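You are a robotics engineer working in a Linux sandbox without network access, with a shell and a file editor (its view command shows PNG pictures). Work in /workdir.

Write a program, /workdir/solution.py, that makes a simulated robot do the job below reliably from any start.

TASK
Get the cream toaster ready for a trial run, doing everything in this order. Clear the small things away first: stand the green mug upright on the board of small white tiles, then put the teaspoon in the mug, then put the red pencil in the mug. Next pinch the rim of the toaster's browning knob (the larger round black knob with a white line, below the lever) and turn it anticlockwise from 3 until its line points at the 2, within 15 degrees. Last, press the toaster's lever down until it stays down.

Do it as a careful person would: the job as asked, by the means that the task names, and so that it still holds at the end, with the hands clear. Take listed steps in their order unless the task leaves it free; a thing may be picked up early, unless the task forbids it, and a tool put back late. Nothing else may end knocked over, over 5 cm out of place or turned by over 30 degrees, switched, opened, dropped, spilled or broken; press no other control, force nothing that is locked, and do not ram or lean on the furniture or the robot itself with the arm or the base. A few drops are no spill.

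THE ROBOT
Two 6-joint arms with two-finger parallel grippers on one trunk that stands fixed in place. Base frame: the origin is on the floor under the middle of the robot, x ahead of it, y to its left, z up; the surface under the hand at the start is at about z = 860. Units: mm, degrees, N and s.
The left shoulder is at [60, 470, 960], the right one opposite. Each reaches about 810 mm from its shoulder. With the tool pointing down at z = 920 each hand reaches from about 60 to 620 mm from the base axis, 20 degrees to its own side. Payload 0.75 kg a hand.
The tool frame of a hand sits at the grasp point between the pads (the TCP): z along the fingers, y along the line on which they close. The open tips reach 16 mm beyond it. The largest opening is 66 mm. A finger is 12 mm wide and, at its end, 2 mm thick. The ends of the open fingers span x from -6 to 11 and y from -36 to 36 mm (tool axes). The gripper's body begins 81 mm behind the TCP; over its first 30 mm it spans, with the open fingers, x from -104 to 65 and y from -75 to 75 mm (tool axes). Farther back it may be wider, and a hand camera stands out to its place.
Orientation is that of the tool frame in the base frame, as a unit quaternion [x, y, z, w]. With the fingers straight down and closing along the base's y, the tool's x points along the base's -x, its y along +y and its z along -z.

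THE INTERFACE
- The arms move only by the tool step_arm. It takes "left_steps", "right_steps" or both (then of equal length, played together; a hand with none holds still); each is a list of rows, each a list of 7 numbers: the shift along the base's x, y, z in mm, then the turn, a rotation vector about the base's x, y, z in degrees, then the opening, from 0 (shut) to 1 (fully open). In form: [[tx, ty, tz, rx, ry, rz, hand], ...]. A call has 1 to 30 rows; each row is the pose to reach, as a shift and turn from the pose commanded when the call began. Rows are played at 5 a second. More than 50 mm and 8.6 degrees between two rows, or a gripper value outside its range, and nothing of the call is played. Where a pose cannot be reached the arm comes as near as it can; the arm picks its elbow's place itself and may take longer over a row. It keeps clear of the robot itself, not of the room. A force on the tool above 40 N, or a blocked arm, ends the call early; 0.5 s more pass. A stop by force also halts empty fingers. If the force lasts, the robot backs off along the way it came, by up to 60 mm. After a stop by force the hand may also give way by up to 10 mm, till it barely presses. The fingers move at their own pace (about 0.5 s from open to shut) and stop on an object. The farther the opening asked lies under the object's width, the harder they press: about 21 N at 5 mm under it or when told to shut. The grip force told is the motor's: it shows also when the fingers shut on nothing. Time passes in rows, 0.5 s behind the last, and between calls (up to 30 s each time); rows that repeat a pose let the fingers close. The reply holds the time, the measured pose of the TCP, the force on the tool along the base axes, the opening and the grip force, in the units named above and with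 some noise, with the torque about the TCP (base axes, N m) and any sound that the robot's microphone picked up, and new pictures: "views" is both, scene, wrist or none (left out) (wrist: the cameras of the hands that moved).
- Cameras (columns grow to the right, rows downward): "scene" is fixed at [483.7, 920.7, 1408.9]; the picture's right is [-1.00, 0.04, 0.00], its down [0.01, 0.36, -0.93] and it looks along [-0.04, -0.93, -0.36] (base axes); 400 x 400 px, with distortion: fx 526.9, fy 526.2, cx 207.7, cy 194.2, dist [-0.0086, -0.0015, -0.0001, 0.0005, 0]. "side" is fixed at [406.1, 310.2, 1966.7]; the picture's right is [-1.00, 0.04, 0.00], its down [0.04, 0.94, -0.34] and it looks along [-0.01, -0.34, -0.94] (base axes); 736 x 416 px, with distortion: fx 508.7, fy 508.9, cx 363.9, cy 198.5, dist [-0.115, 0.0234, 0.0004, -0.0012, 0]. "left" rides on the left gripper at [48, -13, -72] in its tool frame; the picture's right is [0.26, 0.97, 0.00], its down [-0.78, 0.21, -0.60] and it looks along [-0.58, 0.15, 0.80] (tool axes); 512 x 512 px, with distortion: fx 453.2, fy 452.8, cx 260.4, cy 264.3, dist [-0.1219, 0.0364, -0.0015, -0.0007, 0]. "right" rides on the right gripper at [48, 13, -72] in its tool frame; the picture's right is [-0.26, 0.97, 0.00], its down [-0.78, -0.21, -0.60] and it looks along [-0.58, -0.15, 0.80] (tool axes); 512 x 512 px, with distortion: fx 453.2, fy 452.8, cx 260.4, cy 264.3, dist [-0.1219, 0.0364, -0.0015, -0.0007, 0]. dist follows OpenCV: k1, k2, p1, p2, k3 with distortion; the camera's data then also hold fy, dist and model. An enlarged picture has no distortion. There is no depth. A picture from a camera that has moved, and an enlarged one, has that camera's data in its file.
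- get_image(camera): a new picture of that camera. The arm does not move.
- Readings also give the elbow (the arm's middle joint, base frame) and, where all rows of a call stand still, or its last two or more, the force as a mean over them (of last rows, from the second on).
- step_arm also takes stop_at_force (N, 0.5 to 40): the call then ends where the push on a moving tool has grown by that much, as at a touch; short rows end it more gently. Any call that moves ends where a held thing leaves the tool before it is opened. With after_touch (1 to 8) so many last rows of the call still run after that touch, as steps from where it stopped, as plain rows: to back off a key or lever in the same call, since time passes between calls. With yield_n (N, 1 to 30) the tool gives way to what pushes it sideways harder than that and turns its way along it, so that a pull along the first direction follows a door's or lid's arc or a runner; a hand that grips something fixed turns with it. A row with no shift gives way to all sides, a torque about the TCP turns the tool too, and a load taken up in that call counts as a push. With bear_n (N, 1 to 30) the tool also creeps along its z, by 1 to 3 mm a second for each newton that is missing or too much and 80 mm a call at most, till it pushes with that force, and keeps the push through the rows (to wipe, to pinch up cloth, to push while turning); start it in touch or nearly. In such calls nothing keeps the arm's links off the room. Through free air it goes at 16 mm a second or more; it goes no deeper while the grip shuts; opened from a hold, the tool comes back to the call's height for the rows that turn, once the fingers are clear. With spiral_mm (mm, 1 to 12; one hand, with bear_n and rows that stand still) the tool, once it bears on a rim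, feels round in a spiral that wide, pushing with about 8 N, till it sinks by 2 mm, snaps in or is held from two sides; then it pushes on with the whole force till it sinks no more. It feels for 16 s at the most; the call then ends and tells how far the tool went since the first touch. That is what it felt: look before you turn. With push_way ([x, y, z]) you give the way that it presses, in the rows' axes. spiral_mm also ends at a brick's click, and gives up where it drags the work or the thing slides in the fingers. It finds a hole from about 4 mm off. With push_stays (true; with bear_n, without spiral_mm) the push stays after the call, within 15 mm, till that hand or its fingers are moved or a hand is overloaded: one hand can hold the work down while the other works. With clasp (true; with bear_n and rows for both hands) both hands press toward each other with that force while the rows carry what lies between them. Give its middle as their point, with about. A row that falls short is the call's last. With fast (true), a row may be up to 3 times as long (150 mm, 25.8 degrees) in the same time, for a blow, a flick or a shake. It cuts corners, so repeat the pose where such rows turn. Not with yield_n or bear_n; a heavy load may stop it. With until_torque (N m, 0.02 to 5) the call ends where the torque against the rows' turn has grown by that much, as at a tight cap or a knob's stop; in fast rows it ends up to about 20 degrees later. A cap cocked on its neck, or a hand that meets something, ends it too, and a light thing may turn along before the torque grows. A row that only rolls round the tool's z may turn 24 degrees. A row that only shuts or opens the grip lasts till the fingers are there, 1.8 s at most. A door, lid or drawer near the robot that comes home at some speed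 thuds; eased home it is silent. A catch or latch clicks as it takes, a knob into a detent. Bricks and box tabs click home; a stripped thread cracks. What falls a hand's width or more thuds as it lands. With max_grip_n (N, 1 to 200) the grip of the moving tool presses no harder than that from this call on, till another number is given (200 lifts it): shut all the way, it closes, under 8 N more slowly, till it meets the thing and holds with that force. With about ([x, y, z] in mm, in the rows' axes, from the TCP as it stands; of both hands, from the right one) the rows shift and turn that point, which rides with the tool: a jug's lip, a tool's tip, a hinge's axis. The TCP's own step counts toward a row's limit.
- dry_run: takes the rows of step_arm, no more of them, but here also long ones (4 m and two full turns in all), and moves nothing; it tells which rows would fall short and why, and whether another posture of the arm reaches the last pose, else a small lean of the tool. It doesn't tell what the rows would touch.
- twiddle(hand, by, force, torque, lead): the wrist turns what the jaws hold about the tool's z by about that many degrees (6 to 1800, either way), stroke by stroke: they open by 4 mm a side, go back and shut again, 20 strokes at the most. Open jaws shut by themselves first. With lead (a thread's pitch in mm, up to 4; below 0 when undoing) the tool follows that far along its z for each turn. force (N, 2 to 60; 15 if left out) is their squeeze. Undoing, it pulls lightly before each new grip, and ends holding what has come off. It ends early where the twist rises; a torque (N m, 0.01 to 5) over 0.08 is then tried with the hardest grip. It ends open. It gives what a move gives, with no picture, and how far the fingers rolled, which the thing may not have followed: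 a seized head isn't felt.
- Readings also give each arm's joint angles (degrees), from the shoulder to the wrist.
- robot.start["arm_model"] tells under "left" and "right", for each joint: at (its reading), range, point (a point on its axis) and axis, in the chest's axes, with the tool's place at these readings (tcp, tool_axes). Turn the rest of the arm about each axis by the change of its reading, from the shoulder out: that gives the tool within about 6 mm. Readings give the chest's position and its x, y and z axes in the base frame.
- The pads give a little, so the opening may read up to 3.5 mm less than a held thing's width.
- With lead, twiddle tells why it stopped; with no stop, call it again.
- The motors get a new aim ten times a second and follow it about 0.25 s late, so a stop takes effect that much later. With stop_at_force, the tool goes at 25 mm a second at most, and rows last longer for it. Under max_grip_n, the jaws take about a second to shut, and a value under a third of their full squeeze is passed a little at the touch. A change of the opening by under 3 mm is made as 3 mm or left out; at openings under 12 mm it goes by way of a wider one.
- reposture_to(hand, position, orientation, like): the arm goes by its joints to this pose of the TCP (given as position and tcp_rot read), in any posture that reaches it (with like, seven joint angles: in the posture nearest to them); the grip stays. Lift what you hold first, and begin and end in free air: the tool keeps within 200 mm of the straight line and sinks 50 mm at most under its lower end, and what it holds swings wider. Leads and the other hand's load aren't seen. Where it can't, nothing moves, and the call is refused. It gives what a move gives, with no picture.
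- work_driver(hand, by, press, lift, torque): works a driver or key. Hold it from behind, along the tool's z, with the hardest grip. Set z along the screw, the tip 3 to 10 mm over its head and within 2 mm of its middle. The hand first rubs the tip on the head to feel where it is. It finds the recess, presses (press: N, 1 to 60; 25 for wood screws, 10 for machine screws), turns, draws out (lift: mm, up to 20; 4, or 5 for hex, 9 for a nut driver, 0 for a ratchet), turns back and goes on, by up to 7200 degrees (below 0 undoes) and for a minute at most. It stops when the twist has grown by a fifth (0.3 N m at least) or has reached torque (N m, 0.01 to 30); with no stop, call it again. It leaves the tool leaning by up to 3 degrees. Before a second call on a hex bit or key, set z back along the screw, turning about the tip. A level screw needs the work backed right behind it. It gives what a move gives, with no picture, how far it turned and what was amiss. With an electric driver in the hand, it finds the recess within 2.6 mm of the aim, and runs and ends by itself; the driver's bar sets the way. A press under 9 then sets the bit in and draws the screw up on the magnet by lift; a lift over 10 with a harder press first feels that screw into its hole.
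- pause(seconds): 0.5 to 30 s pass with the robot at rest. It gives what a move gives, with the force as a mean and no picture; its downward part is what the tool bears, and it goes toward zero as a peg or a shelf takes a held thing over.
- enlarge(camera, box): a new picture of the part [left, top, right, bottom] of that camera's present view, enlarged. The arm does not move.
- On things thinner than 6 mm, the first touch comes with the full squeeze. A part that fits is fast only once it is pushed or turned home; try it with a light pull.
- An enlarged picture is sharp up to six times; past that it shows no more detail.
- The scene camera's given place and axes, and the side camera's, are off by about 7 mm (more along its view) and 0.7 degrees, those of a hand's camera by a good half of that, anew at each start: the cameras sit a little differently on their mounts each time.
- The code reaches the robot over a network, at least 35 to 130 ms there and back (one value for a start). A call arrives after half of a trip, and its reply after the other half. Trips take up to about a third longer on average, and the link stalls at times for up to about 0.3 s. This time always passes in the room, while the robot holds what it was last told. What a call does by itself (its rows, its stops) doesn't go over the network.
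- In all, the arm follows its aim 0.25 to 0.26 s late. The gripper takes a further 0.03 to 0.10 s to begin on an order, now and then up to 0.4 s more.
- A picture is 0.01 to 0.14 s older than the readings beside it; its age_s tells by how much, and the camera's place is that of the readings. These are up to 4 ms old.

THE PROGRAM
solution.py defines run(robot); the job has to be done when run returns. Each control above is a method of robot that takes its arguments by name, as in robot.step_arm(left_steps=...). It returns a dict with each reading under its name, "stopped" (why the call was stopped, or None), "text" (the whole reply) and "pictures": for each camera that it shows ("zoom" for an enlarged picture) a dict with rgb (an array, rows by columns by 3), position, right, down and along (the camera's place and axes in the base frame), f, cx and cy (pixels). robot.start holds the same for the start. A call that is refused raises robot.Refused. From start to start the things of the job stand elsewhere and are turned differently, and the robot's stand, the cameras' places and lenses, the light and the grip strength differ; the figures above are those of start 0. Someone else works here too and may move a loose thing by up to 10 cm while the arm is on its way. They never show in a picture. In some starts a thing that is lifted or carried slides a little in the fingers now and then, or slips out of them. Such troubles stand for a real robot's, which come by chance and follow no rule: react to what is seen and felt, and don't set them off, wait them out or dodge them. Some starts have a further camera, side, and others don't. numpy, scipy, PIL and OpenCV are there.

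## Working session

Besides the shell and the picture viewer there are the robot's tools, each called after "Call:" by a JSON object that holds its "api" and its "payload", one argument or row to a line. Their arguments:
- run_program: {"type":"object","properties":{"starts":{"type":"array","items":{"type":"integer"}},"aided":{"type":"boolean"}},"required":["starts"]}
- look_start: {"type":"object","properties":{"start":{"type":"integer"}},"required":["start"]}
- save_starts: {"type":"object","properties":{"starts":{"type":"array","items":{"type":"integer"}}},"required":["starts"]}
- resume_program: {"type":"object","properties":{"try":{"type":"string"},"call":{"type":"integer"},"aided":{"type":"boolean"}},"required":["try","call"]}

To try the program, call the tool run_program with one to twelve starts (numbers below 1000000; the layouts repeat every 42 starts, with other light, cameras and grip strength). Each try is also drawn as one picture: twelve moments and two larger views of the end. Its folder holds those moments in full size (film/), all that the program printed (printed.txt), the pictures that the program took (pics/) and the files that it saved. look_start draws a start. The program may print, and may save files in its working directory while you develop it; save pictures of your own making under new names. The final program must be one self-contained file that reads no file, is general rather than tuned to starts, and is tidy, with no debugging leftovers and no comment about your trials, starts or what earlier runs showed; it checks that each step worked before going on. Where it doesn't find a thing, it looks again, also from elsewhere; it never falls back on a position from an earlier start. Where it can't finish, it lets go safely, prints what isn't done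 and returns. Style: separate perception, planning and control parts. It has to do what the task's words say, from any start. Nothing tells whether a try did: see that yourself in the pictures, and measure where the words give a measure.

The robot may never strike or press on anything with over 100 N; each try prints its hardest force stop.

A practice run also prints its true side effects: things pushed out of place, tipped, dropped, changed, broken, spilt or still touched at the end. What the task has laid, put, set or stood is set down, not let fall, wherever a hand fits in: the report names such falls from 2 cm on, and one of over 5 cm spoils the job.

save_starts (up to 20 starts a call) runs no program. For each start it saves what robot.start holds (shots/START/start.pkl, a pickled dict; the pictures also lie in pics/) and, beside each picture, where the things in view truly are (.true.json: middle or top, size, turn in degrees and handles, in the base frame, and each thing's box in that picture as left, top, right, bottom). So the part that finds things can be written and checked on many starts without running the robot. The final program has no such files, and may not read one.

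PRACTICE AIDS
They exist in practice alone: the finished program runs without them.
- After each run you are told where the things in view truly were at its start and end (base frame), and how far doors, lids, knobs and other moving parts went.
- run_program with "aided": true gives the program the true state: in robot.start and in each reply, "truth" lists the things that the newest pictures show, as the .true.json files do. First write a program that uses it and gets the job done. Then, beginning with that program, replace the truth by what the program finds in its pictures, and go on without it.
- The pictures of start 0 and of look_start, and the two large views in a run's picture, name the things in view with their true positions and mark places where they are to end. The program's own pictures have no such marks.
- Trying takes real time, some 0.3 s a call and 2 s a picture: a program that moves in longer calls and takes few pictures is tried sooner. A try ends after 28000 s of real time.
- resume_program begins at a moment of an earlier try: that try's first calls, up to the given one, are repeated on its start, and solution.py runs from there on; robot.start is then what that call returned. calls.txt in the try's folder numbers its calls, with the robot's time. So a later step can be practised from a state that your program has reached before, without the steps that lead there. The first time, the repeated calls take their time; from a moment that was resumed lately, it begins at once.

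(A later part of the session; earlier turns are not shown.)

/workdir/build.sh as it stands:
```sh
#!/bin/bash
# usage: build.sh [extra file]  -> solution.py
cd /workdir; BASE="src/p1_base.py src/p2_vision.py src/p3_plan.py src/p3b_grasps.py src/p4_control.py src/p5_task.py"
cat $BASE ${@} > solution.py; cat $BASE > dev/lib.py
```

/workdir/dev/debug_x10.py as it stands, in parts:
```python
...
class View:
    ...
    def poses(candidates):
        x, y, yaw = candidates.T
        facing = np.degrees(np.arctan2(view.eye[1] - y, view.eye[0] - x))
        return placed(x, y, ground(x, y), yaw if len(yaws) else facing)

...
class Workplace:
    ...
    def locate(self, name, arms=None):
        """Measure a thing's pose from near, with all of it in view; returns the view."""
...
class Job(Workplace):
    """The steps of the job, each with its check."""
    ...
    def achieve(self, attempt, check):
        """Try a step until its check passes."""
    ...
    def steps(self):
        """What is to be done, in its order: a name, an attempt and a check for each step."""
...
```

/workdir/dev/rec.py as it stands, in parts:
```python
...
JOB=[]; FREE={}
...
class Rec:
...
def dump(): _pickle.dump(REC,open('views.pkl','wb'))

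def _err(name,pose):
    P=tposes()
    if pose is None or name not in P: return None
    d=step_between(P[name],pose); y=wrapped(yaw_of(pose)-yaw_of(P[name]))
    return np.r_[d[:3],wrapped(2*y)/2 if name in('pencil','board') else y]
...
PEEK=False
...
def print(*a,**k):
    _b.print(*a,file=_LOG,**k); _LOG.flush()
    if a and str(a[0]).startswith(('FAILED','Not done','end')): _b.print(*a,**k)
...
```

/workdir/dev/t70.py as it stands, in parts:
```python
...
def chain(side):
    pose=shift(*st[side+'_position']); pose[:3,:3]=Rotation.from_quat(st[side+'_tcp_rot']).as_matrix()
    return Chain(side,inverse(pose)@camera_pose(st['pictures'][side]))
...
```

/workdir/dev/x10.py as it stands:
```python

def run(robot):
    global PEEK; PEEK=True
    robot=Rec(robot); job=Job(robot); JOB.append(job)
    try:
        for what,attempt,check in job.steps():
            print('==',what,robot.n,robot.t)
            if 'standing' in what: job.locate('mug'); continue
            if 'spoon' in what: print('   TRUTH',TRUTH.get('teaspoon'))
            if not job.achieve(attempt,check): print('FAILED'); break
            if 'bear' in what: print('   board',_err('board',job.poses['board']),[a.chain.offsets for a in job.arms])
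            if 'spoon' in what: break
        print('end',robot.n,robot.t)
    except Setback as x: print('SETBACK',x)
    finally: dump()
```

```bash
cd /workdir && ./build.sh dev/rec.py dev/x6.py dev/x10.py && cat dev/rec.py dev/x6.py && sed -n '178,260p' runs/051_start172/calls.txt | cut -c1-200
```

```text
# ---- development recorder
import pickle as _pickle, time as _time
np.set_printoptions(precision=1,suppress=True,linewidth=200)
REC=[]; TRUTH={}
JOB=[]; FREE={}
def _truth(r,n=0):
    held=JOB[0].held.name if JOB and JOB[0].held else None
    if held: FREE[held]=n
    for t in r.get('truth') or []:
        o=TRUTH.get(t['name']); k={'teaspoon':'spoon'}.get(t['name'],t['name'])
        if o and 'centre' in o and 'centre' in t and o['n']>FREE.get(k,-9)+1 and k!='toaster lever' and norm(np.array(t['centre'])-o['centre'])>6:
            print('   MOVED',k,o['centre'],t['centre'],'calls',o['n'],n,'tilt',t.get('tilt'),'hands',r.get('left_position'),r.get('right_position'))
        TRUTH[t['name']]=dict(t,n=n)
def tposes(T=TRUTH):
    P={}
    if 'mug' in T: t=T['mug']; P['mug']=placed(*t['centre'][:2],t['foot_top_z'][0],t['yaw'])@shift(-19)
    if 'tile sample board' in T: t=T['tile sample board']; P['board']=placed(*t['centre'][:2],882,t['yaw'])
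    for a,b in(('spoon','teaspoon'),('pencil','pencil')):
        if b in T: t=T[b]; P[a]=placed(*t['centre'][:2],860,t['yaw'])
    if 'toaster browning dial' in T: P['toaster']=placed(*T['toaster browning dial']['centre'][:2],860,0)
    elif 'toaster lever' in T: h=T['toaster lever']['handles'][0]; P['toaster']=placed(h[0]+9.5,h[1]-30,860,0)
    return P
class Rec:
    def __init__(s,robot): s.r=robot; s.start=robot.start; s.Refused=robot.Refused; s.n=0; s.t=0; _truth(robot.start)
    def __getattr__(s,k):
        def f(**kw):
            r=getattr(s.r,k)(**kw); s.n+=1; s.t=r.get('time',s.t); _truth(r,s.n); s.last=r
            if r.get('stopped') or 'out of reach' in r['text']: print('   !! call',s.n,k,str(r.get('stopped'))[:75],[l for l in r['text'].split('\n') if 'reach' in l])
            if 'force on' in str(r.get('stopped')): sd='left' if 'left hand' in r['stopped'] else 'right'; print('      at',r[sd+'_position'],r[sd+'_joint angles'],r[sd+'_wrist_force'],r['stopped'][75:230])
            if 'left the tool' in str(r.get('stopped')): print('   SLIP',JOB[0].held and JOB[0].held.name,r.get(JOB[0].active.side+'_position'),[(k,t['centre'],t.get('tilt')) for k,t in TRUTH.items() if k in('mug','teaspoon','pencil') and t['n']==s.n])
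            snd=[l for l in r['text'].split('\n') if 'sound' in l.lower() or 'heard' in l.lower()]
            if snd: print('   ~~ call',s.n,snd)
            return r
        return f
_vi=View.__init__
def _init(s,picture,pose,tints,hidden=()):
    t0=list(tints); _vi(s,picture,pose,tints,hidden); s.idx=len(REC)
    import sys; names=[]; f=sys._getframe(1)
    while f is not None and len(names)<6: names.append(f.f_code.co_name); f=f.f_back
    REC.append(dict(args=(picture,pose,t0,hidden),truth=dict(TRUTH),by=names))
View.__init__=_init
def dump(): _pickle.dump(REC,open('views.pkl','wb'))

def _err(name,pose):
    P=tposes()
    if pose is None or name not in P: return None
    d=step_between(P[name],pose); y=wrapped(yaw_of(pose)-yaw_of(P[name]))
    return np.r_[d[:3],wrapped(2*y)/2 if name in('pencil','board') else y]
def report(name,view,pose,score):
    d=view.eye-origin(pose) if pose is not None else np.ones(3)
    print('   see',name,'v%d%s'%(view.idx,getattr(view,'side','s')[0]),'%.2f'%score,'d%.0f el%.0f'%(norm(d),np.degrees(np.arcsin(d[2]/norm(d)))),_err(name.split()[-1],pose))
PEEK=False
def peek(job,arm,tag,goal=None):
    if not PEEK: return
    v=arm.view(); name,hold,*_=job.held; t=TRUTH[{'spoon':'teaspoon'}.get(name,name)]
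    c={'mug':(19,0,47.5),'spoon':(0,0,7),'pencil':(0,0,3.6)}[name]
    d=carry(inverse(arm.pose),[t['centre']])[0]-carry(inverse(hold),[c])[0]
    print('   peek',tag,'v%d'%v.idx,'w',arm.width,'F',np.round(arm.reply[arm.side+'_wrist_force']),'inhand',d,'z',t['foot_top_z'],'tilt',t.get('tilt'))
_av=Arm.view
def _view(s,*a,**k):
    v=_av(s,*a,**k); v.side=s.side; REC[v.idx].update(side=s.side,readings=s.readings,offsets=s.chain.offsets.copy(),mount=s.chain.mount,nominal=s.chain.nominal_mount,width=s.width); return v
Arm.view=_view

import builtins as _b
_LOG=open('log.txt','w')
def print(*a,**k):
    _b.print(*a,file=_LOG,**k); _LOG.flush()
    if a and str(a[0]).startswith(('FAILED','Not done','end')): _b.print(*a,**k)
def in_mug(name):
    t=TRUTH['teaspoon' if name=='spoon' else name]; m=origin(tposes()['mug']); d=np.array(t['centre'])-m
    return norm(d[:2])<35 and d[2]>45
def run(robot):
    global PEEK; PEEK=False
    robot=Rec(robot); job=Job(robot); JOB.append(job)
    try:
        for what,attempt,check in job.steps():
            print('==',what,robot.n,robot.t)
            if not job.achieve(attempt,check): print('FAILED'); break
            if 'bear' in what: print('   board',_err('board',job.poses['board']),[a.chain.offsets for a in job.arms])
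        job.clear_hands(); print('end',robot.n,robot.t)
    except Setback as x: print('SETBACK',x)
    finally: dump()
178 414.0 s step_arm
179 415.0 s step_arm
180 421.6 s step_arm
181 423.0 s step_arm
182 427.7 s step_arm
183 429.2 s step_arm
184 429.4 s get_image
185 432.5 s step_arm
186 432.6 s get_image
187 439.8 s step_arm
188 440.6 s step_arm
189 445.6 s step_arm
190 452.3 s step_arm
191 453.7 s step_arm
192 455.1 s step_arm
193 455.2 s get_image
194 456.9 s step_arm
195 458.5 s step_arm
196 459.5 s step_arm
197 460.5 s step_arm
198 461.5 s step_arm
199 462.9 s step_arm
200 465.1 s step_arm
201 469.5 s step_arm
202 469.6 s enlarge
203 470.9 s step_arm
204 471.0 s enlarge
205 475.6 s step_arm
206 478.2 s step_arm
207 479.2 s step_arm
208 480.2 s step_arm
209 481.3 s step_arm
210 482.3 s step_arm
211 483.3 s step_arm
212 484.3 s step_arm
213 486.6 s step_arm
214 488.8 s step_arm
215 492.0 s step_arm
216 493.4 s step_arm
217 493.5 s get_image
218 501.0 s step_arm
219 501.8 s step_arm
220 501.8 s get_image
221 503.9 s step_arm
222 504.0 s get_image
223 508.3 s step_arm
224 508.4 s get_image
225 513.0 s step_arm
226 513.1 s get_image
227 516.7 s step_arm
228 518.0 s step_arm
229 519.0 s step_arm
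230 519.1 s get_image
231 520.8 s step_arm
232 522.4 s step_arm
233 523.4 s step_arm
234 524.4 s step_arm
235 525.4 s step_arm
236 526.8 s step_arm
237 528.6 s step_arm
238 530.8 s step_arm
239 534.4 s step_arm
240 535.8 s step_arm
241 535.9 s get_image
242 541.1 s step_arm
243 541.2 s get_image
244 545.6 s step_arm
245 545.7 s get_image
246 549.0 s step_arm
247 549.1 s get_image
248 553.6 s step_arm
249 553.6 s get_image
250 556.5 s step_arm
251 558.0 s step_arm
252 559.0 s step_arm
253 559.1 s get_image
254 560.7 s step_arm
255 562.3 s step_arm
256 563.3 s step_arm
257 564.3 s step_arm
258 565.4 s step_arm
259 566.8 s step_arm
260 569.0 s step_arm
```

Call:
{"api": "resume_program", "payload": {
  "try": "051_start172",
  "call": 186,
  "aided": true
}}

```text
start 172: the program crashed; ended at 433 s after 0 calls; force stops 0; side effects: none; picture: runs/052_start172/film.png
truly, at the start (base frame, mm): mug middle [604.0, 103.0, 907.0], turned -111.0 degrees; tile sample board middle [420.0, 236.0, 871.0], turned -90.0 degrees; teaspoon middle [366.0, -41.0, 867.0], turned 27.0 degrees; pencil middle [361.0, -242.0, 864.0], turned -164.0 degrees; toaster browning dial middle [551.0, -94.0, 898.0], turned to 100.0 degrees (shut 0.0, open 250.0); toaster lever middle [661.0, -64.0, 986.0], slid to -0.0 (shut 0.0, open 76.0); marked panel middle [420.0, 526.0, 875.0], turned -90.0 degrees; MDF panel middle [420.0, 816.0, 875.0], turned -90.0 degrees; toaster cancel button middle [555.0, -34.0, 898.0], slid to -0.0 (shut 0.0, open 2.0)
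truly, at the end (base frame, mm): mug middle [399.0, 238.0, 930.0], turned 173.0 degrees; tile sample board middle [420.0, 236.0, 871.0], turned -90.0 degrees; teaspoon middle [436.0, 58.0, 867.0], turned -132.0 degrees; pencil middle [361.0, -242.0, 864.0], turned -164.0 degrees; toaster browning dial middle [551.0, -94.0, 898.0], turned to 100.0 degrees (shut 0.0, open 250.0); toaster lever middle [661.0, -64.0, 986.0], slid to -0.0 (shut 0.0, open 76.0); grout sponge middle [620.0, 236.0, 876.0]; toaster middle [692.0, -64.0, 955.0], turned -90.0 degrees; marked panel middle [420.0, 526.0, 875.0], turned -90.0 degrees; MDF panel middle [420.0, 816.0, 875.0], turned -90.0 degrees
truly, parts that move: toaster browning dial turns from 0 (shut) to 250 (open) degrees: 100 at the start, 100 to 100 on the way, 100 at the end; toaster lever slides from 0 (shut) to 76 (open) mm: -0 at the start, -0 to -0 on the way, -0 at the end; toaster cancel button slides from 0 (shut) to 2 (open) mm: -0 at the start, -0 to -0 on the way, -0 at the end; vacuum lifter plunger slides from 0 (shut) to 20 (open) mm: -0 at the start, -0 to -0 on the way, -0 at the end; vacuum release button slides from 0 (shut) to 4 (open) mm: -0 at the start, -0 to -0 on the way, -0 at the end
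Traceback (most recent call last):
  File "solution.py", line 1954, in run
    robot=Rec(robot); job=Job(robot); JOB.append(job)
                          ~~~^^^^^^^
  File "solution.py", line 1536, in __init__
    super().__init__(robot)
    ~~~~~~~~~~~~~~~~^^^^^^^
  File "solution.py", line 1330, in __init__
    self.arms = [Arm(robot, side) for side in ("left", "right")]
                 ~~~^^^^^^^^^^^^^
  File "solution.py", line 1115, in __init__
    self.chain = Chain(side, inverse(self._read_pose()) @ camera_pose(robot.start["pictures"][side]))
                                                                      ~~~~~~~~~~~~~~~~~~~~~~~^^^^^^
KeyError: 'left'
```

```bash
cd /workdir && cat src/p4_control.py
```

```text
# ======================================================================================================
# Control
# ======================================================================================================

SAG = np.array([0.0, 0.17, 0.085, 0.5, 0.3, 0.0])          # degrees a joint gives per N m of weight
FRICTION = np.array([0.17, 0.52, 0.5, 0.16, 0.25, 0.18])   # degrees a moving joint trails its aim
LOADED_FRICTION = np.array([0.0, 0.06, 0.0, 0.0, 0.0, 0.0])
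STRETCHED = 80.0                                           # elbow angle under which friction can read as a push
FEEL_STEP = 4.0
PUSH_STEP = 7.0
HARDEST_PUSH = 65.0                                        # mm by which an aim may lie beyond what the tool touches


def snapshot(robot, camera):
    """A new picture. As the exposure wavers, one that is washed out is taken again, and the best is kept."""
    pictures = []
    while len(pictures) < 24 and min(map(washed_out, pictures), default=1) > 0.36:
        pictures.append(robot.get_image(camera=camera)["pictures"][camera])
    return min(pictures, key=washed_out)


def stairs(start, end, heading, rise):
    """Postures, and the way each joint is pushed in them, that move shoulder and elbow by turns.

    When the two move against each other in a stretched arm, their friction reads as a large force on the tool.
    Here the one that raises the hand goes first, while the other is pushed the same way, too weakly to follow.
    """
    rising = 1 if heading[1] < 0 else 2
    up, down = heading.copy(), heading.copy()
    up[1:3], down[1:3] = -0.6, 0.6
    up[rising], down[3 - rising] = -1, 1
    corners = np.linspace(start, end, 2 + int(np.abs(end - start)[1:3].max() / rise))
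    for last, goal in zip(corners, corners[1:]):
        high = last.copy()
        high[[rising, 4]] += (goal - last)[rising] * np.array([1, -1])
        yield from ((last, up), (high, up), (high, up), (high, down), (goal, down), (goal, down))


class Arm:
    """Moves one arm along joint paths, making up for its soft, sticking joints."""

    def __init__(self, robot, side):
        self.robot, self.side = robot, side
        self.reply = robot.start
        self.chain = Chain(side, inverse(self._read_pose()) @ camera_pose(robot.start["pictures"][side]))
        self.opening = FULL_OPENING
        self.load = ()
        self.lean = np.zeros(6)
        self.heading = np.ones(6)
        self.trim = np.zeros((2, 6))
        self.wary_below = 0.0
        self.aim = None
        self.tints = []

    # -------------------------------------------------------------------------------------- readings

    def _read_pose(self):
        pose = shift(*self.reply[self.side + "_position"])
        pose[:3, :3] = Rotation.from_quat(self.reply[self.side + "_tcp_rot"]).as_matrix()
        return pose

    @property
    def readings(self):
        """Joint angles as the motors tell them; the tool's pose gives them more finely than their own list."""
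        listed = np.delete(self.reply[self.side + "_joint angles"], 2)
        solved = self.chain.solve(self._read_pose())
        return solved if (np.abs(solved - listed) < 3).all() else listed

    @property
    def joints(self):
        return self.readings + self.chain.offsets

    @property
    def pose(self):
        return self.chain.forward(self.joints)

    @property
    def width(self):
        return self.reply[self.side + "_grip_width"]

    def view(self):
        """A new picture from the hand's camera, with the fingers masked."""
        fingers = [carry(self.pose, corners) for corners in finger_corners(self.width)]
        return View(snapshot(self.robot, self.side), self.pose @ self.chain.mount, self.tints, fingers)

    def close_up(self, point, reach):
        """An enlarged picture of what the hand's camera shows within some reach of a point."""
        lens, camera = self.robot.start["pictures"][self.side], self.pose @ self.chain.mount
        x, y, depth = carry(inverse(camera), [point])[0]
        corners = (np.array([[-reach], [reach]]) + (x, y)) * lens["f"] / depth + (lens["cx"], lens["cy"])
        box = np.clip(corners, 0, lens["rgb"].shape[1::-1]).astype(int).ravel().tolist()
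        return View(self.robot.enlarge(camera=self.side, box=box)["pictures"]["zoom"], camera, [])

    # -------------------------------------------------------------------------------------- commands

    def _call(self, control, **arguments):
        try:
            self.reply = control(**arguments)
        except self.robot.Refused as refusal:
            raise Setback(f"the {self.side} arm was refused a move: {refusal}") from refusal

    def _known_aim(self):
        """The commanded pose; if it is not known, the pose that the arm is in is commanded first."""
        for _ in range(3):
            if self.aim is None:
                pose, posture = self._read_pose(), list(self.reply[self.side + "_joint angles"])
                self._call(self.robot.reposture_to, hand=self.side, position=origin(pose).tolist(), like=posture,
                           orientation=Rotation.from_matrix(pose[:3, :3]).as_quat().tolist())
                self.aim = None if self.reply["stopped"] else pose
        return self._read_pose() if self.aim is None else self.aim

    def _play(self, aims):
        """Play commanded poses as rows."""
        for part in np.split(np.array(aims), range(30, len(aims), 30)):
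            rows = np.c_[step_between(self._known_aim(), part), np.full(len(part), self.opening / FULL_OPENING)]
            self._call(self.robot.step_arm, views="none", **{self.side + "_steps": rows.tolist()})
            trouble = self.reply["stopped"] or ("out of reach" if "out of reach" in self.reply["text"] else None)
            self.aim = None if trouble else part[-1]
            if trouble:
                self.load = () if "left the tool" in trouble else self.load
                kind = Blocked if "force on the tool" in trouble else Setback
                raise kind(f"the {self.side} arm reports: {trouble}")

    def _lag(self, joints, push):
        """How far each joint comes to rest from its aim, given the way it is pushed."""
        weight = self.chain.gravity(joints)
        learned = (self.trim[0] * (1 + push) + self.trim[1] * (1 - push)) / 2
        return SAG * weight - push * (FRICTION + LOADED_FRICTION * np.abs(weight)) + learned

    def _aims(self, goals, free):
        """The poses to command so that the joints pass through some postures."""
        aims, last = [self._known_aim()], self.joints
        for goal in goals:
            moving = np.abs(goal - last) > 0.06
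            self.heading = np.where(moving, np.sign(goal - last), self.heading)
            by_turns = goal[2] < self.wary_below and self.heading[1] != self.heading[2]
            legs = stairs(last, goal, self.heading, 2.5 if free else 0.8) if by_turns else [(goal, self.heading)]
            for joints, push in legs:
                previous, asked = aims[-1], joints - self.chain.offsets - self._lag(joints, push) + self.lean
                step = step_between(previous, self.chain.forward(asked))
                parts = 1 + int(max(norm(step[:3]) / 48, norm(step[3:]) / 8.3))
                aims += [stepped(previous, step * share) for share in np.arange(1, parts + 1) / parts]
            last = np.where(moving, goal, last)
        return aims[1:] + aims[-1:]

    def follow(self, path, speed=150.0, free=True):
        """Move along the corners of a joint path; in free air, learn from the miss.

        A stretched arm that is stopped by its own friction goes on by stairs, for as long as it gets ahead.
        """
        start = self.joints
        goals = eased(self.chain, np.vstack([start, path]), speed)
        rest, stalls = goals, 0
        while True:
            try:
                self._play(self._aims(rest, free))
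                break
            except Blocked:
                reached = effort(self.joints, rest).argmin()
                rest, stalls = rest[reached:], stalls + (reached == 0)
                if stalls > 2 or self.joints[2] > STRETCHED:
                    raise
                self.wary_below = max(self.wary_below, self.joints[2] + 12)
        if free and not len(self.load):
            miss = 0.8 * np.clip(self.joints - goals[-1], -1, 1) * (np.abs(goals - start).max(0) > 0.06)
            self.trim = np.clip(self.trim + miss * [self.heading > 0, self.heading < 0], -1.5, 1.5)

    def settle(self, goal, tolerance=1.0):
        """Correct the tool's pose in free air until it is at the goal."""
        for _ in range(4):
            miss = step_between(self.pose, goal)
            if norm(miss[:3]) < tolerance and norm(miss[3:]) < tolerance:
                return
            self.follow(plan_line(self.chain, self.pose, goal)[-1:])

    def glide(self, *goals, speed=70.0, free=True):
        """Move the tool in straight lines through some poses."""
        lines = [plan_line(self.chain, start, end)[1:] for start, end in zip((self.pose, *goals), goals)]
        self.follow(np.vstack(lines), speed, free)

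    def feel_to(self, goal, way=(0, 0, -1), early=1.0, beyond=2.0):
        """Feel along a direction, from short of a pose, until the tool or its load meets something.

        The aim is left a little beyond the touch, or short of it; returns the shift from the pose to that aim.
        """
        def along(distance):
            return shift(*np.multiply(way, distance))

        def depth():
            return (origin(self.pose) - origin(goal)) @ way

        self.glide(along(-early) @ goal, speed=45.0, free=False)
        for aim in np.arange(FEEL_STEP - early, 13, FEEL_STEP):
            before = depth()
            self.glide(along(aim) @ goal, free=False)
            print('    feel',aim,(depth()-before).round(1),depth().round(1))
            if depth() - before < FEEL_STEP / 2 and depth() < aim - 4.5:
                break
        offset = along(depth() + beyond)
        self.glide(offset @ goal, free=False)
        print('    eased',depth().round(1),self.reply[self.side+'_wrist_force'])
        return offset

    def push_down(self, start, travel):
        """Push straight down from a pose against a resistance, leaning ever harder, until the way ends."""
        try:
            for _ in range(30):
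                depth = start[2, 3] - self.pose[2, 3]
                goal = self.chain.solve(shift(z=-depth - PUSH_STEP) @ start)
                self.follow(goal[None], 60.0, free=False)
                self.lean += 0.6 * (goal - self.joints)
                advance = start[2, 3] - self.pose[2, 3] - depth
                overreach = self.pose[2, 3] - self.chain.forward(goal + self.lean)[2, 3]
                print('   push',depth.round(1),advance.round(1),overreach.round(1),step_between(start,self.pose),self.reply[self.side+'_wrist_force'])
                if depth > travel + 12 or overreach > HARDEST_PUSH or (depth > travel - 5 and advance < 0.5):
                    return
        finally:
            self.lean = np.zeros(6)

    def grip(self, opening):
        """Open or shut the fingers without moving the arm; returns the width that they come to."""
        self.opening = opening
        try:
            self._play([self._known_aim()] * 3)
        except Blocked:
            self._play([self._known_aim()] * 3)
        return self.width
```

```bash
cd /workdir && cat > dev/x10.py <<'EOF'

def run(robot):
    global PEEK; PEEK=True
    pics={}
    for c in ('scene','left','right'):
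        r=robot.get_image(camera=c); pics[c]=r['pictures'][c]
    start=dict(robot.start); start.update(r); start['pictures']=pics
    robot=Rec(robot); robot.start=start; job=Job(robot); JOB.append(job)
    try:
        for what,attempt,check in job.steps():
            print('==',what,robot.n,robot.t)
            if 'standing' in what: job.locate('mug'); continue
            if 'spoon' in what: print('   TRUTH',TRUTH.get('teaspoon'))
            if not job.achieve(attempt,check): print('FAILED'); break
            if 'bear' in what: print('   board',_err('board',job.poses['board']),[a.chain.offsets for a in job.arms])
            if 'spoon' in what: break
        print('end',robot.n,robot.t)
    except Setback as x: print('SETBACK',x)
    finally: dump()
EOF
./build.sh dev/rec.py dev/x6.py dev/x10.py
```

```text
(no output)
```

Call:
{"api": "resume_program", "payload": {
  "try": "051_start172",
  "call": 186,
  "aided": true
}}

```text
start 172: the program ran to its end; ended at 692 s after 122 calls; force stops 0; side effects: none; picture: runs/053_start172/film.png
truly, at the start (base frame, mm): mug middle [604.0, 103.0, 907.0], turned -111.0 degrees; tile sample board middle [420.0, 236.0, 871.0], turned -90.0 degrees; teaspoon middle [366.0, -41.0, 867.0], turned 27.0 degrees; pencil middle [361.0, -242.0, 864.0], turned -164.0 degrees; toaster browning dial middle [551.0, -94.0, 898.0], turned to 100.0 degrees (shut 0.0, open 250.0); toaster lever middle [661.0, -64.0, 986.0], slid to -0.0 (shut 0.0, open 76.0); marked panel middle [420.0, 526.0, 875.0], turned -90.0 degrees; MDF panel middle [420.0, 816.0, 875.0], turned -90.0 degrees; toaster cancel button middle [555.0, -34.0, 898.0], slid to -0.0 (shut 0.0, open 2.0)
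truly, at the end (base frame, mm): mug middle [399.0, 238.0, 930.0], turned 173.0 degrees; tile sample board middle [420.0, 236.0, 871.0], turned -90.0 degrees; teaspoon middle [435.0, 249.0, 953.0], turned -161.0 degrees; pencil middle [361.0, -242.0, 864.0], turned -164.0 degrees; toaster browning dial middle [551.0, -94.0, 898.0], turned to 100.0 degrees (shut 0.0, open 250.0); toaster lever middle [661.0, -64.0, 986.0], slid to -0.0 (shut 0.0, open 76.0); grout sponge middle [620.0, 236.0, 876.0]; marked panel middle [420.0, 526.0, 875.0], turned -90.0 degrees; toaster cancel button middle [555.0, -34.0, 898.0], slid to -0.0 (shut 0.0, open 2.0)
truly, parts that move: toaster browning dial turns from 0 (shut) to 250 (open) degrees: 100 at the start, 100 to 100 on the way, 100 at the end; toaster lever slides from 0 (shut) to 76 (open) mm: -0 at the start, -0 to -0 on the way, -0 at the end; toaster cancel button slides from 0 (shut) to 2 (open) mm: -0 at the start, -0 to -0 on the way, -0 at the end; vacuum lifter plunger slides from 0 (shut) to 20 (open) mm: -0 at the start, -0 to -0 on the way, -0 at the end; vacuum release button slides from 0 (shut) to 4 (open) mm: -0 at the start, -0 to -0 on the way, -0 at the end
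end 119 692.0
```

```bash
cd /workdir && sed -n '/== finding/,$p' runs/053_start172/log.txt | cut -c1-260
```

```text
== finding the toaster 57 568.9
   see hint toaster v0s 0.58 d1297 el21 [-7.2 -1.8  0.   2.4]
   see toaster v26r 0.82 d391 el40 [7.2 2.3 0.  0.6]
== standing the mug on the tile board 59 575.7
   see hint mug v0s 0.72 d1009 el25 [-3.7 -9.5  0.  44.7]
   see mug v27l 0.73 d297 el70 [-3.   3.7  0.   0.5]
== putting the spoon in the mug 62 587.7
   TRUTH {'name': 'teaspoon', 'centre': [436.0, 58.0, 867.0], 'size': [140.0, 29.0, 14.0], 'yaw': -132.0, 'tilt': 13, 'foot_top_z': [857.0, 878.0], 'handles': [[449.0, 72.0, 867.0]], 'n': 62}
   see hint spoon v0s 0.28 d1315 el20 [ -55.6 -153.9    0.  -153. ]
   see hint spoon v28s 0.29 d1315 el20 [ -56.1 -153.8    0.  -153.7]
   see hint spoon v29l 0.82 d365 el82 [0.9 3.  0.  3. ]
   see spoon v30l 0.87 d238 el80 [0.7 2.6 0.  2.7]
  plan shift the spoon left 61 tilt 20 lean 0 [ 41.  46.  56.  20.  79. -93.]
  plan shift the spoon left 61 tilt 20 lean 0 [ 41.  46.  56.  20.  79. -93.]
    feel 3.0 0.7 0.2
    feel 7.0 -0.0 0.2
    eased 0.2 [-7.2, 8.1, 7.0]
  width 4.4
   peek lifted v33 w 4.4 F [-4.  4. -9.] inhand [-2.6  1.8  0.9] z [926.0, 948.0] tilt 13
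    feel 3.0 1.0 0.1
    feel 7.0 0.2 0.2
    eased -0.0 [-1.6, 2.2, 4.0]
   see spoon v34l 0.77 d256 el77 [-0.2  1.8  0.   3. ]
  plan put the spoon in the mug left 27 tilt 20 lean 0 [ 45.  33.  79.   7.  49. -20.]
    feel 3.0 1.7 0.4
    feel 7.0 -0.1 0.3
    eased 0.3 [-15.9, 15.3, 0.5]
  width 7.3
   peek lifted v36 w 7.3 F [-1.  1. -9.] inhand [-2.3 -1.6 -0.3] z [926.0, 948.0] tilt 14
  plan put the spoon in the mug left 15 tilt 20 lean 85 [ 64.  -3. 102. -66.  81. -85.]
  watch 38 None
   droop -2.0 slide -8.0 aside -3.0 fit 0.69 at0 0.69
   see confirm mug v39s 0.71 d1010 el25 [ -4.2 -10.3   0.   44.7]
   peek above v40 w 7.3 F [-5. 11. -4.] inhand [2.9 3.2 0.4] z [1008.0, 1150.0] tilt 86
  lowered spoon -2.4
   peek inside v41 w 7.3 F [-2.  2.  4.] inhand [ 2.9  2.6 -0.1] z [888.0, 1030.0] tilt 86
   see mug v42l 0.72 d327 el69 [-3.6  3.   0.  -2.3]
  inside spoon 0.89 True
end 119 692.0
```

```bash
cd /workdir && grep -n "Stick\b\|STICKS\|def find_stick\|def stick_\|def drooped\|SPOON" src/p*.py | head -40; sed -n '/^Stick = /,/^def stick_inside/p' src/p2_vision.py | head -150
```

```text
src/p1_base.py:54:SPOON_SHAPE = np.array([(-70, 2.2, 1.5), (-66, 4.4, 1.5), (-58, 4.6, 1.5), (-45, 4.2, 2.5), (-25, 3.3, 5),
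src/p1_base.py:61:Stick = namedtuple("Stick", "half pinch axis likenesses shape cue cue_inside")
src/p1_base.py:62:STICKS = {"spoon": Stick(70.0, -44.0, 6.0, (0,), SPOON_SHAPE, "slim", "streak"),
src/p1_base.py:63:          "pencil": Stick(86.0, -52.0, 3.6, (0, 180), PENCIL_SHAPE, "red", "red")}
src/p1_base.py:166:def drooped(stick, degrees):
src/p2_vision.py:268:def find_stick(stick, view, area, ground):
src/p2_vision.py:285:        half, height = (np.interp(along, SPOON_SHAPE[:, 0], SPOON_SHAPE[:, column]) for column in (1, 2))
src/p2_vision.py:291:    on_tiles = pose is not None and ground(*carry(pose, SPOON_SHAPE).T[:2]).max() > BENCH
src/p2_vision.py:295:def stick_lies_at(stick, view, pose):
src/p2_vision.py:304:def stick_droop(stick, views, poses):
src/p2_vision.py:324:def stick_inside(view, mug, cue):
src/p3_plan.py:150:            jutting = 1.8 * max(STICKS[name].half for name in contents) - MUG_HEIGHT
src/p3b_grasps.py:80:def stick_holds(pinch, rolls=(0,), cants=(0,)):
src/p3b_grasps.py:91:def stick_balls(stick, hold):
src/p3b_grasps.py:97:def stick_picks(chain, room, stick, poses, holds):
src/p5_task.py:13:SPOON_POINTS = grid(np.linspace(-78, 78, 9), (-8, 8), [0])
src/p5_task.py:17:find_spoon, find_pencil = (partial(find_stick, STICKS[name]) for name in ("spoon", "pencil"))
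src/p5_task.py:21:    "spoon": Sight(find_spoon, 0.3, find_spoon, 0.56, 180, SPOON_POINTS, (250, 80, ALL_ROUND)),
src/p5_task.py:326:        if self.on_bench(name) and not stick_lies_at(STICKS[name], arm.view(), plan.stations[0]):
src/p5_task.py:331:        arm.load = stick_balls(STICKS[name], plan.hold)
src/p5_task.py:345:        stick, pose, mug = STICKS[name], self.poses[name], self.poses["mug"]
src/p5_task.py:374:        stick, hold = STICKS[name], self.held.hold
src/p5_task.py:404:            return plan_stick_move(chain, room, STICKS[name], self.poses[name], self.poses["mug"])
src/p5_task.py:433:    def stick_in_mug(self, name):
src/p5_task.py:440:            clearness = stick_inside(view, mug, STICKS[name].cue_inside)
```

Call:
{"api": "resume_program", "payload": {
  "try": "051_start172",
  "call": 226,
  "aided": true
}}

```text
start 172: the program ran to its end; ended at 1075 s after 264 calls; force stops 0; side effects: none; picture: runs/054_start172/film.png
truly, at the start (base frame, mm): mug middle [604.0, 103.0, 907.0], turned -111.0 degrees; tile sample board middle [420.0, 236.0, 871.0], turned -90.0 degrees; teaspoon middle [366.0, -41.0, 867.0], turned 27.0 degrees; pencil middle [361.0, -242.0, 864.0], turned -164.0 degrees; toaster browning dial middle [551.0, -94.0, 898.0], turned to 100.0 degrees (shut 0.0, open 250.0); toaster lever middle [661.0, -64.0, 986.0], slid to -0.0 (shut 0.0, open 76.0); marked panel middle [420.0, 526.0, 875.0], turned -90.0 degrees; MDF panel middle [420.0, 816.0, 875.0], turned -90.0 degrees; toaster cancel button middle [555.0, -34.0, 898.0], slid to -0.0 (shut 0.0, open 2.0)
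truly, at the end (base frame, mm): mug middle [399.0, 238.0, 930.0], turned 173.0 degrees; tile sample board middle [420.0, 236.0, 871.0], turned -90.0 degrees; teaspoon middle [441.0, 243.0, 955.0], turned -162.0 degrees; pencil middle [361.0, -242.0, 864.0], turned -164.0 degrees; toaster browning dial middle [551.0, -94.0, 898.0], turned to 100.0 degrees (shut 0.0, open 250.0); toaster lever middle [661.0, -64.0, 986.0], slid to -0.0 (shut 0.0, open 76.0); grout sponge middle [620.0, 236.0, 876.0]; toaster cancel button middle [555.0, -34.0, 898.0], slid to -0.0 (shut 0.0, open 2.0); marked panel middle [420.0, 526.0, 875.0], turned -90.0 degrees
truly, parts that move: toaster browning dial turns from 0 (shut) to 250 (open) degrees: 100 at the start, 100 to 100 on the way, 100 at the end; toaster lever slides from 0 (shut) to 76 (open) mm: -0 at the start, -0 to -0 on the way, -0 at the end; toaster cancel button slides from 0 (shut) to 2 (open) mm: -0 at the start, -0 to -0 on the way, -0 at the end; vacuum lifter plunger slides from 0 (shut) to 20 (open) mm: -0 at the start, -0 to -0 on the way, -0 at the end; vacuum release button slides from 0 (shut) to 4 (open) mm: -0 at the start, -0 to -0 on the way, -0 at the end
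end 261 1074.4
```

```bash
cd /workdir && sed -n '/== finding/,$p' runs/054_start172/log.txt | cut -c1-260
```

```text
== finding the toaster 191 922.8
   see hint toaster v0s 0.59 d1297 el21 [-7.1 -1.8  0.   2.4]
   see toaster v86r 0.74 d367 el54 [3.1 3.9 0.  0.4]
== standing the mug on the tile board 193 928.8
   see hint mug v0s 0.71 d1009 el25 [-3.8 -9.7  0.  44.7]
   see mug v87l 0.79 d298 el68 [-1.4  5.2  0.   2.5]
== putting the spoon in the mug 196 940.8
   TRUTH {'name': 'teaspoon', 'centre': [428.0, 72.0, 867.0], 'size': [140.0, 29.0, 14.0], 'yaw': -146.0, 'tilt': 18, 'foot_top_z': [856.0, 879.0], 'handles': [[444.0, 83.0, 867.0]], 'n': 196}
   see hint spoon v0s 0.27 d1315 el20 [ -48.7 -167.6    0.  -139.1]
   see hint spoon v88s 0.40 d1487 el18 [  40.  -364.1    0.  -130.4]
   see spoon v89r 0.21 d288 el61 [ -98.1 -376.6    0.   140.2]
   see hint spoon v90r 0.47 d497 el47 [0.4 7.9 0.  2.2]
   see spoon v91r 0.64 d250 el73 [ 1.6  4.2  0.  -1.2]
   see spoon v92r 0.61 d268 el73 [ 1.2  4.2  0.  -1.3]
  plan shift the spoon left 104 tilt 10 lean 0 [44. 44. 57. 10. 81. 74.]
  plan shift the spoon left 104 tilt 10 lean 0 [44. 44. 57. 10. 81. 74.]
    feel 3.0 3.1 0.7
    feel 7.0 0.0 0.7
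    eased 0.7 [-1.3, 2.0, 5.8]
  width 4.4
   peek lifted v95 w 4.4 F [ -1.   3. -10.] inhand [ 5.2 -3.4  0.3] z [928.0, 950.0] tilt 15
    feel 3.0 3.4 0.9
    feel 7.0 0.0 0.9
    eased 0.8 [-19.9, 22.5, -2.6]
   see spoon v96l 0.90 d260 el82 [0.6 4.2 0.  0.4]
  plan put the spoon in the mug left 32 tilt 20 lean 0 [ 53.  39.  69. -20.  66.  76.]
    feel 3.0 1.4 0.4
    feel 7.0 0.1 0.5
    eased 0.4 [-13.6, 16.6, 3.1]
  width 7.8
   peek lifted v98 w 7.8 F [ -2.   3. -10.] inhand [ 2.  -3.9 -2. ] z [926.0, 943.0] tilt 6
  plan put the spoon in the mug left 15 tilt 20 lean 85 [ 64.  -3. 102. -66.  81. -85.]
  watch 100 None
   droop 5.0 slide -8.0 aside -2.0 fit 0.84 at0 0.84
   see confirm mug v101s 0.72 d1009 el25 [ -4.1 -10.    0.   44.7]
   peek above v102 w 7.8 F [ 2. -2. -6.] inhand [1.7 4.2 1. ] z [1006.0, 1146.0] tilt 88
  lowered spoon -1.8
   peek inside v103 w 7.5 F [ 1. -3.  6.] inhand [4.9 4.2 0.9] z [891.0, 1031.0] tilt 88
   see mug v104l 0.77 d313 el66 [-2.4  3.7  0.  -2. ]
  inside spoon 0.87 True
end 261 1074.4
```

```bash
cd /workdir && cat dev/pm.py dev/callmap.py; python dev/callmap.py 051_start172 255 | tr '\n' ' '; python dev/pm.py 051_start172 262 310 400
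```

```text
import cv2,numpy as np,glob,sys
d,a,b=sys.argv[1],int(sys.argv[2]),int(sys.argv[3]); S=int(sys.argv[4]) if len(sys.argv)>4 else 260
ims=[]
for f in sorted(glob.glob(f'/workdir/runs/{d}/pics/*.png')):
    n=f.split('/')[-1]
    if a<=int(n[:3])<=b and 'scene' not in n and 'side' not in n:
        im=cv2.resize(cv2.imread(f),(S,S),interpolation=cv2.INTER_AREA); cv2.putText(im,n[:5],(5,20),0,.6,(0,0,255),2); ims.append(im)
W=1560//S
while len(ims)%W: ims.append(0*ims[0])
cv2.imwrite('/workdir/v/a.png',np.vstack([np.hstack(ims[i:i+W]) for i in range(0,len(ims),W)]))
import sys,glob
d='/workdir/runs/'+sys.argv[1]
pics=[f.split('/')[-1][:-4] for f in sorted(glob.glob(d+'/pics/*.png')) if not f.split('/')[-1].startswith('000')]
calls=[l.split() for l in open(d+'/calls.txt') if 'get_image' in l or 'enlarge' in l]
print(' '.join(f'{p[:5]}={c[0]}' for p,c in zip(pics,calls) if int(p[:3])>=int(sys.argv[2])))
256_l=217 259_l=220 262_l=222 264_l=224 266_l=226 270_l=230 282_l=241 284_l=243 286_l=245 288_l=247 290_l=249 295_l=253 306_l=264 308_l=266 310_l=268 
```

View /workdir/v/a.png

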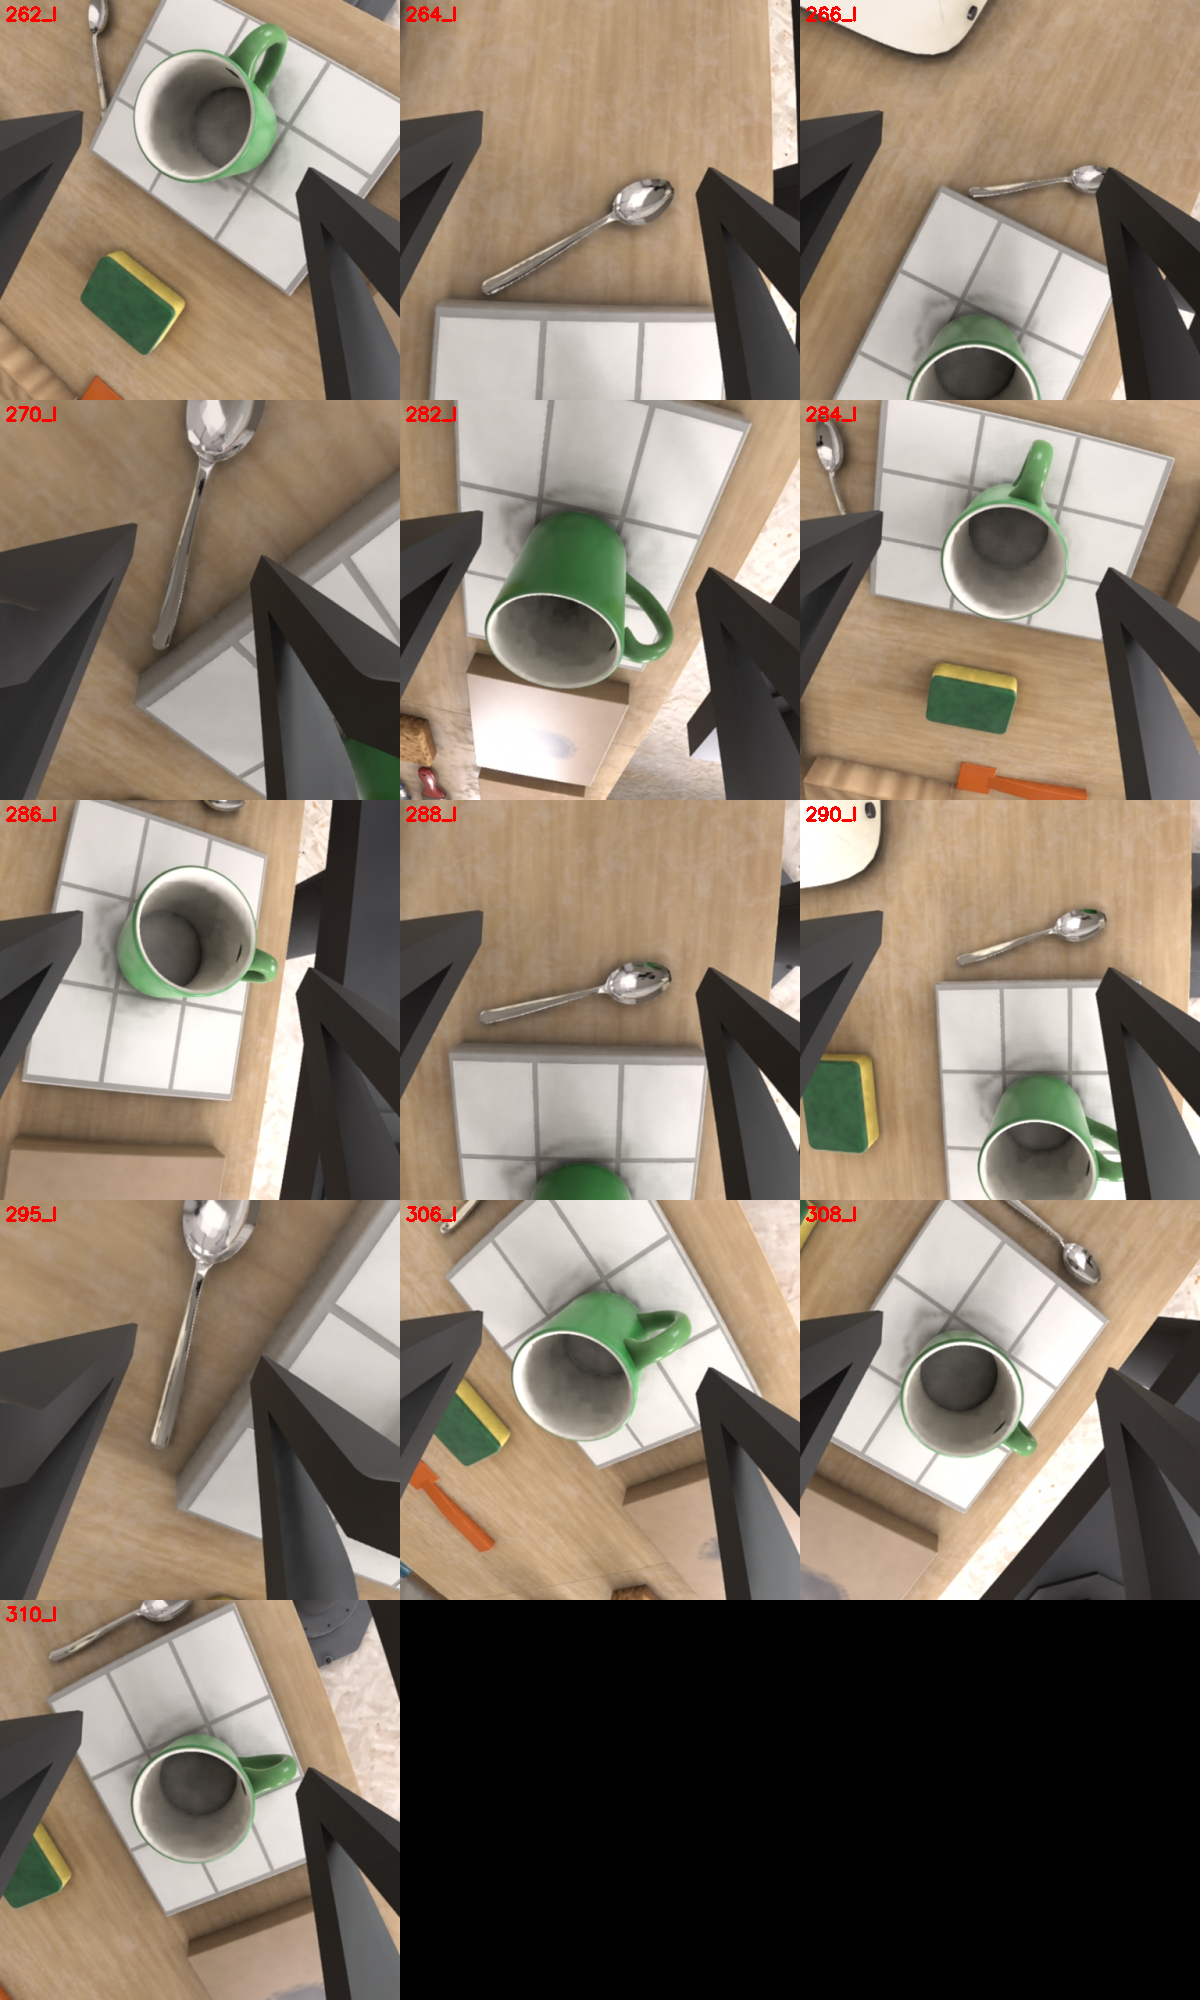

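```bash
cd /workdir && sed -n 50,66p src/p1_base.py && cat > solution.py <<'EOF'
import numpy as np
from scipy.spatial.transform import Rotation
def run(robot):
    s=robot.start
    print({k:s[k] for k in s if k.startswith('left')})
    print(Rotation.from_quat(s['left_tcp_rot']).as_matrix().round(2))
    r=robot.get_image(camera='left')
    print([t for t in r['truth'] if t['name']=='teaspoon'], r['left_grip_width'])
    robot.enlarge(camera='left',box=[150,130,370,350])
    r=robot.step_arm(left_steps=[[0,0,15,0,0,0,0],[0,0,30,0,0,0,0],[0,0,45,0,0,0,0],[0,0,45,0,0,0,0]],views='wrist')
    print([t for t in r['truth'] if t['name']=='teaspoon'], r['left_grip_width'],r['stopped'])
EOF
```

```text
LEVER_TOP = 162.0
LEVER_TRAVEL = 76.0

# Lengthwise place, half width and height of the lying spoon (bowl ahead) and of the pencil's red part.
SPOON_SHAPE = np.array([(-70, 2.2, 1.5), (-66, 4.4, 1.5), (-58, 4.6, 1.5), (-45, 4.2, 2.5), (-25, 3.3, 5),
                        (0, 2.5, 8.5), (21, 2.3, 11.5), (26, 4.3, 10), (30, 8.2, 10), (35, 11.7, 9.5), (41, 13.7, 9.5),
                        (47, 14.2, 9.5), (54, 13.6, 9.5), (60, 11.7, 9.5), (66, 7.6, 10), (70, 2, 10)])
PENCIL_SHAPE = np.array([(-70, 3.6, 3.6), (70, 3.6, 3.6)])

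# Half a stick's length, where along it to pinch, the height of its axis, the yaws under which it looks the same,
# and the cues by which it shows on the bench and inside the mug.
Stick = namedtuple("Stick", "half pinch axis likenesses shape cue cue_inside")
STICKS = {"spoon": Stick(70.0, -44.0, 6.0, (0,), SPOON_SHAPE, "slim", "streak"),
          "pencil": Stick(86.0, -52.0, 3.6, (0, 180), PENCIL_SHAPE, "red", "red")}


# ======================================================================================================
```

Call:
{"api": "resume_program", "payload": {
  "try": "051_start172",
  "call": 236,
  "aided": true
}}

```text
start 172: the program crashed; ended at 527 s after 1 calls; force stops 0; side effects: teaspoon is still touched; picture: runs/055_start172/film.png
truly, at the start (base frame, mm): mug middle [604.0, 103.0, 907.0], turned -111.0 degrees; tile sample board middle [420.0, 236.0, 871.0], turned -90.0 degrees; teaspoon middle [366.0, -41.0, 867.0], turned 27.0 degrees; pencil middle [361.0, -242.0, 864.0], turned -164.0 degrees; toaster browning dial middle [551.0, -94.0, 898.0], turned to 100.0 degrees (shut 0.0, open 250.0); toaster lever middle [661.0, -64.0, 986.0], slid to -0.0 (shut 0.0, open 76.0); marked panel middle [420.0, 526.0, 875.0], turned -90.0 degrees; MDF panel middle [420.0, 816.0, 875.0], turned -90.0 degrees; toaster cancel button middle [555.0, -34.0, 898.0], slid to -0.0 (shut 0.0, open 2.0)
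truly, at the end (base frame, mm): mug middle [399.0, 238.0, 930.0], turned 173.0 degrees; tile sample board middle [420.0, 236.0, 871.0], turned -90.0 degrees; teaspoon middle [430.0, 71.0, 876.0], turned -138.0 degrees; pencil middle [361.0, -242.0, 864.0], turned -164.0 degrees; toaster browning dial middle [551.0, -94.0, 898.0], turned to 100.0 degrees (shut 0.0, open 250.0); toaster lever middle [661.0, -64.0, 986.0], slid to -0.0 (shut 0.0, open 76.0); toaster cancel button middle [555.0, -34.0, 898.0], slid to -0.0 (shut 0.0, open 2.0); grout sponge middle [620.0, 236.0, 876.0]; toaster middle [692.0, -64.0, 955.0], turned -90.0 degrees; dented board middle [870.0, 136.0, 882.0], turned -90.0 degrees; plastic spreader middle [780.0, 333.0, 868.0], turned -90.0 degrees
truly, parts that move: toaster browning dial turns from 0 (shut) to 250 (open) degrees: 100 at the start, 100 to 100 on the way, 100 at the end; toaster lever slides from 0 (shut) to 76 (open) mm: -0 at the start, -0 to -0 on the way, -0 at the end; toaster cancel button slides from 0 (shut) to 2 (open) mm: -0 at the start, -0 to -0 on the way, -0 at the end
{'left_position': [426.2, 69.3, 876.3], 'left_tcp_rot': [-0.282, 0.956, -0.033, -0.076], 'left_wrist_force': [-12.7, 13.3, 4.5], 'left_mean force': [-5.0, 6.07, 7.24], 'left_moment': [-0.26, -0.2, 0.05], 'left_grip_width': 0.0, 'left_gripper_force': 25.7, 'left_joint angles': [44.1, 44.0, 0.0, 57.7, 9.6, 79.4, 75.1], 'left_elbow': [239.9, 294.9, 1134.0], "left joints allow a turn about the tool's z of": [250.0, -100.0]}
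[[-0.83 -0.54 -0.13]
 [-0.53  0.84 -0.11]
 [ 0.16 -0.02 -0.99]]
Traceback (most recent call last):
  File "solution.py", line 8, in run
    print([t for t in r['truth'] if t['name']=='teaspoon'], r['left_grip_width'])
                                                            ~^^^^^^^^^^^^^^^^^^^
KeyError: 'left_grip_width'
```

```bash
cd /workdir && cat > solution.py <<'EOF'
def run(robot):
    r=robot.get_image(camera='left')
    print([t for t in r['truth'] if t['name']=='teaspoon'])
    r=robot.step_arm(left_steps=[[0,0,15,0,0,0,0],[0,0,30,0,0,0,0],[0,0,45,0,0,0,0],[0,0,70,0,0,0,0],[0,0,70,0,0,0,0]],views='wrist')
    print([t for t in r['truth'] if t['name']=='teaspoon'], r['left_grip_width'],r['stopped'])
EOF
```

```text
(no output)
```

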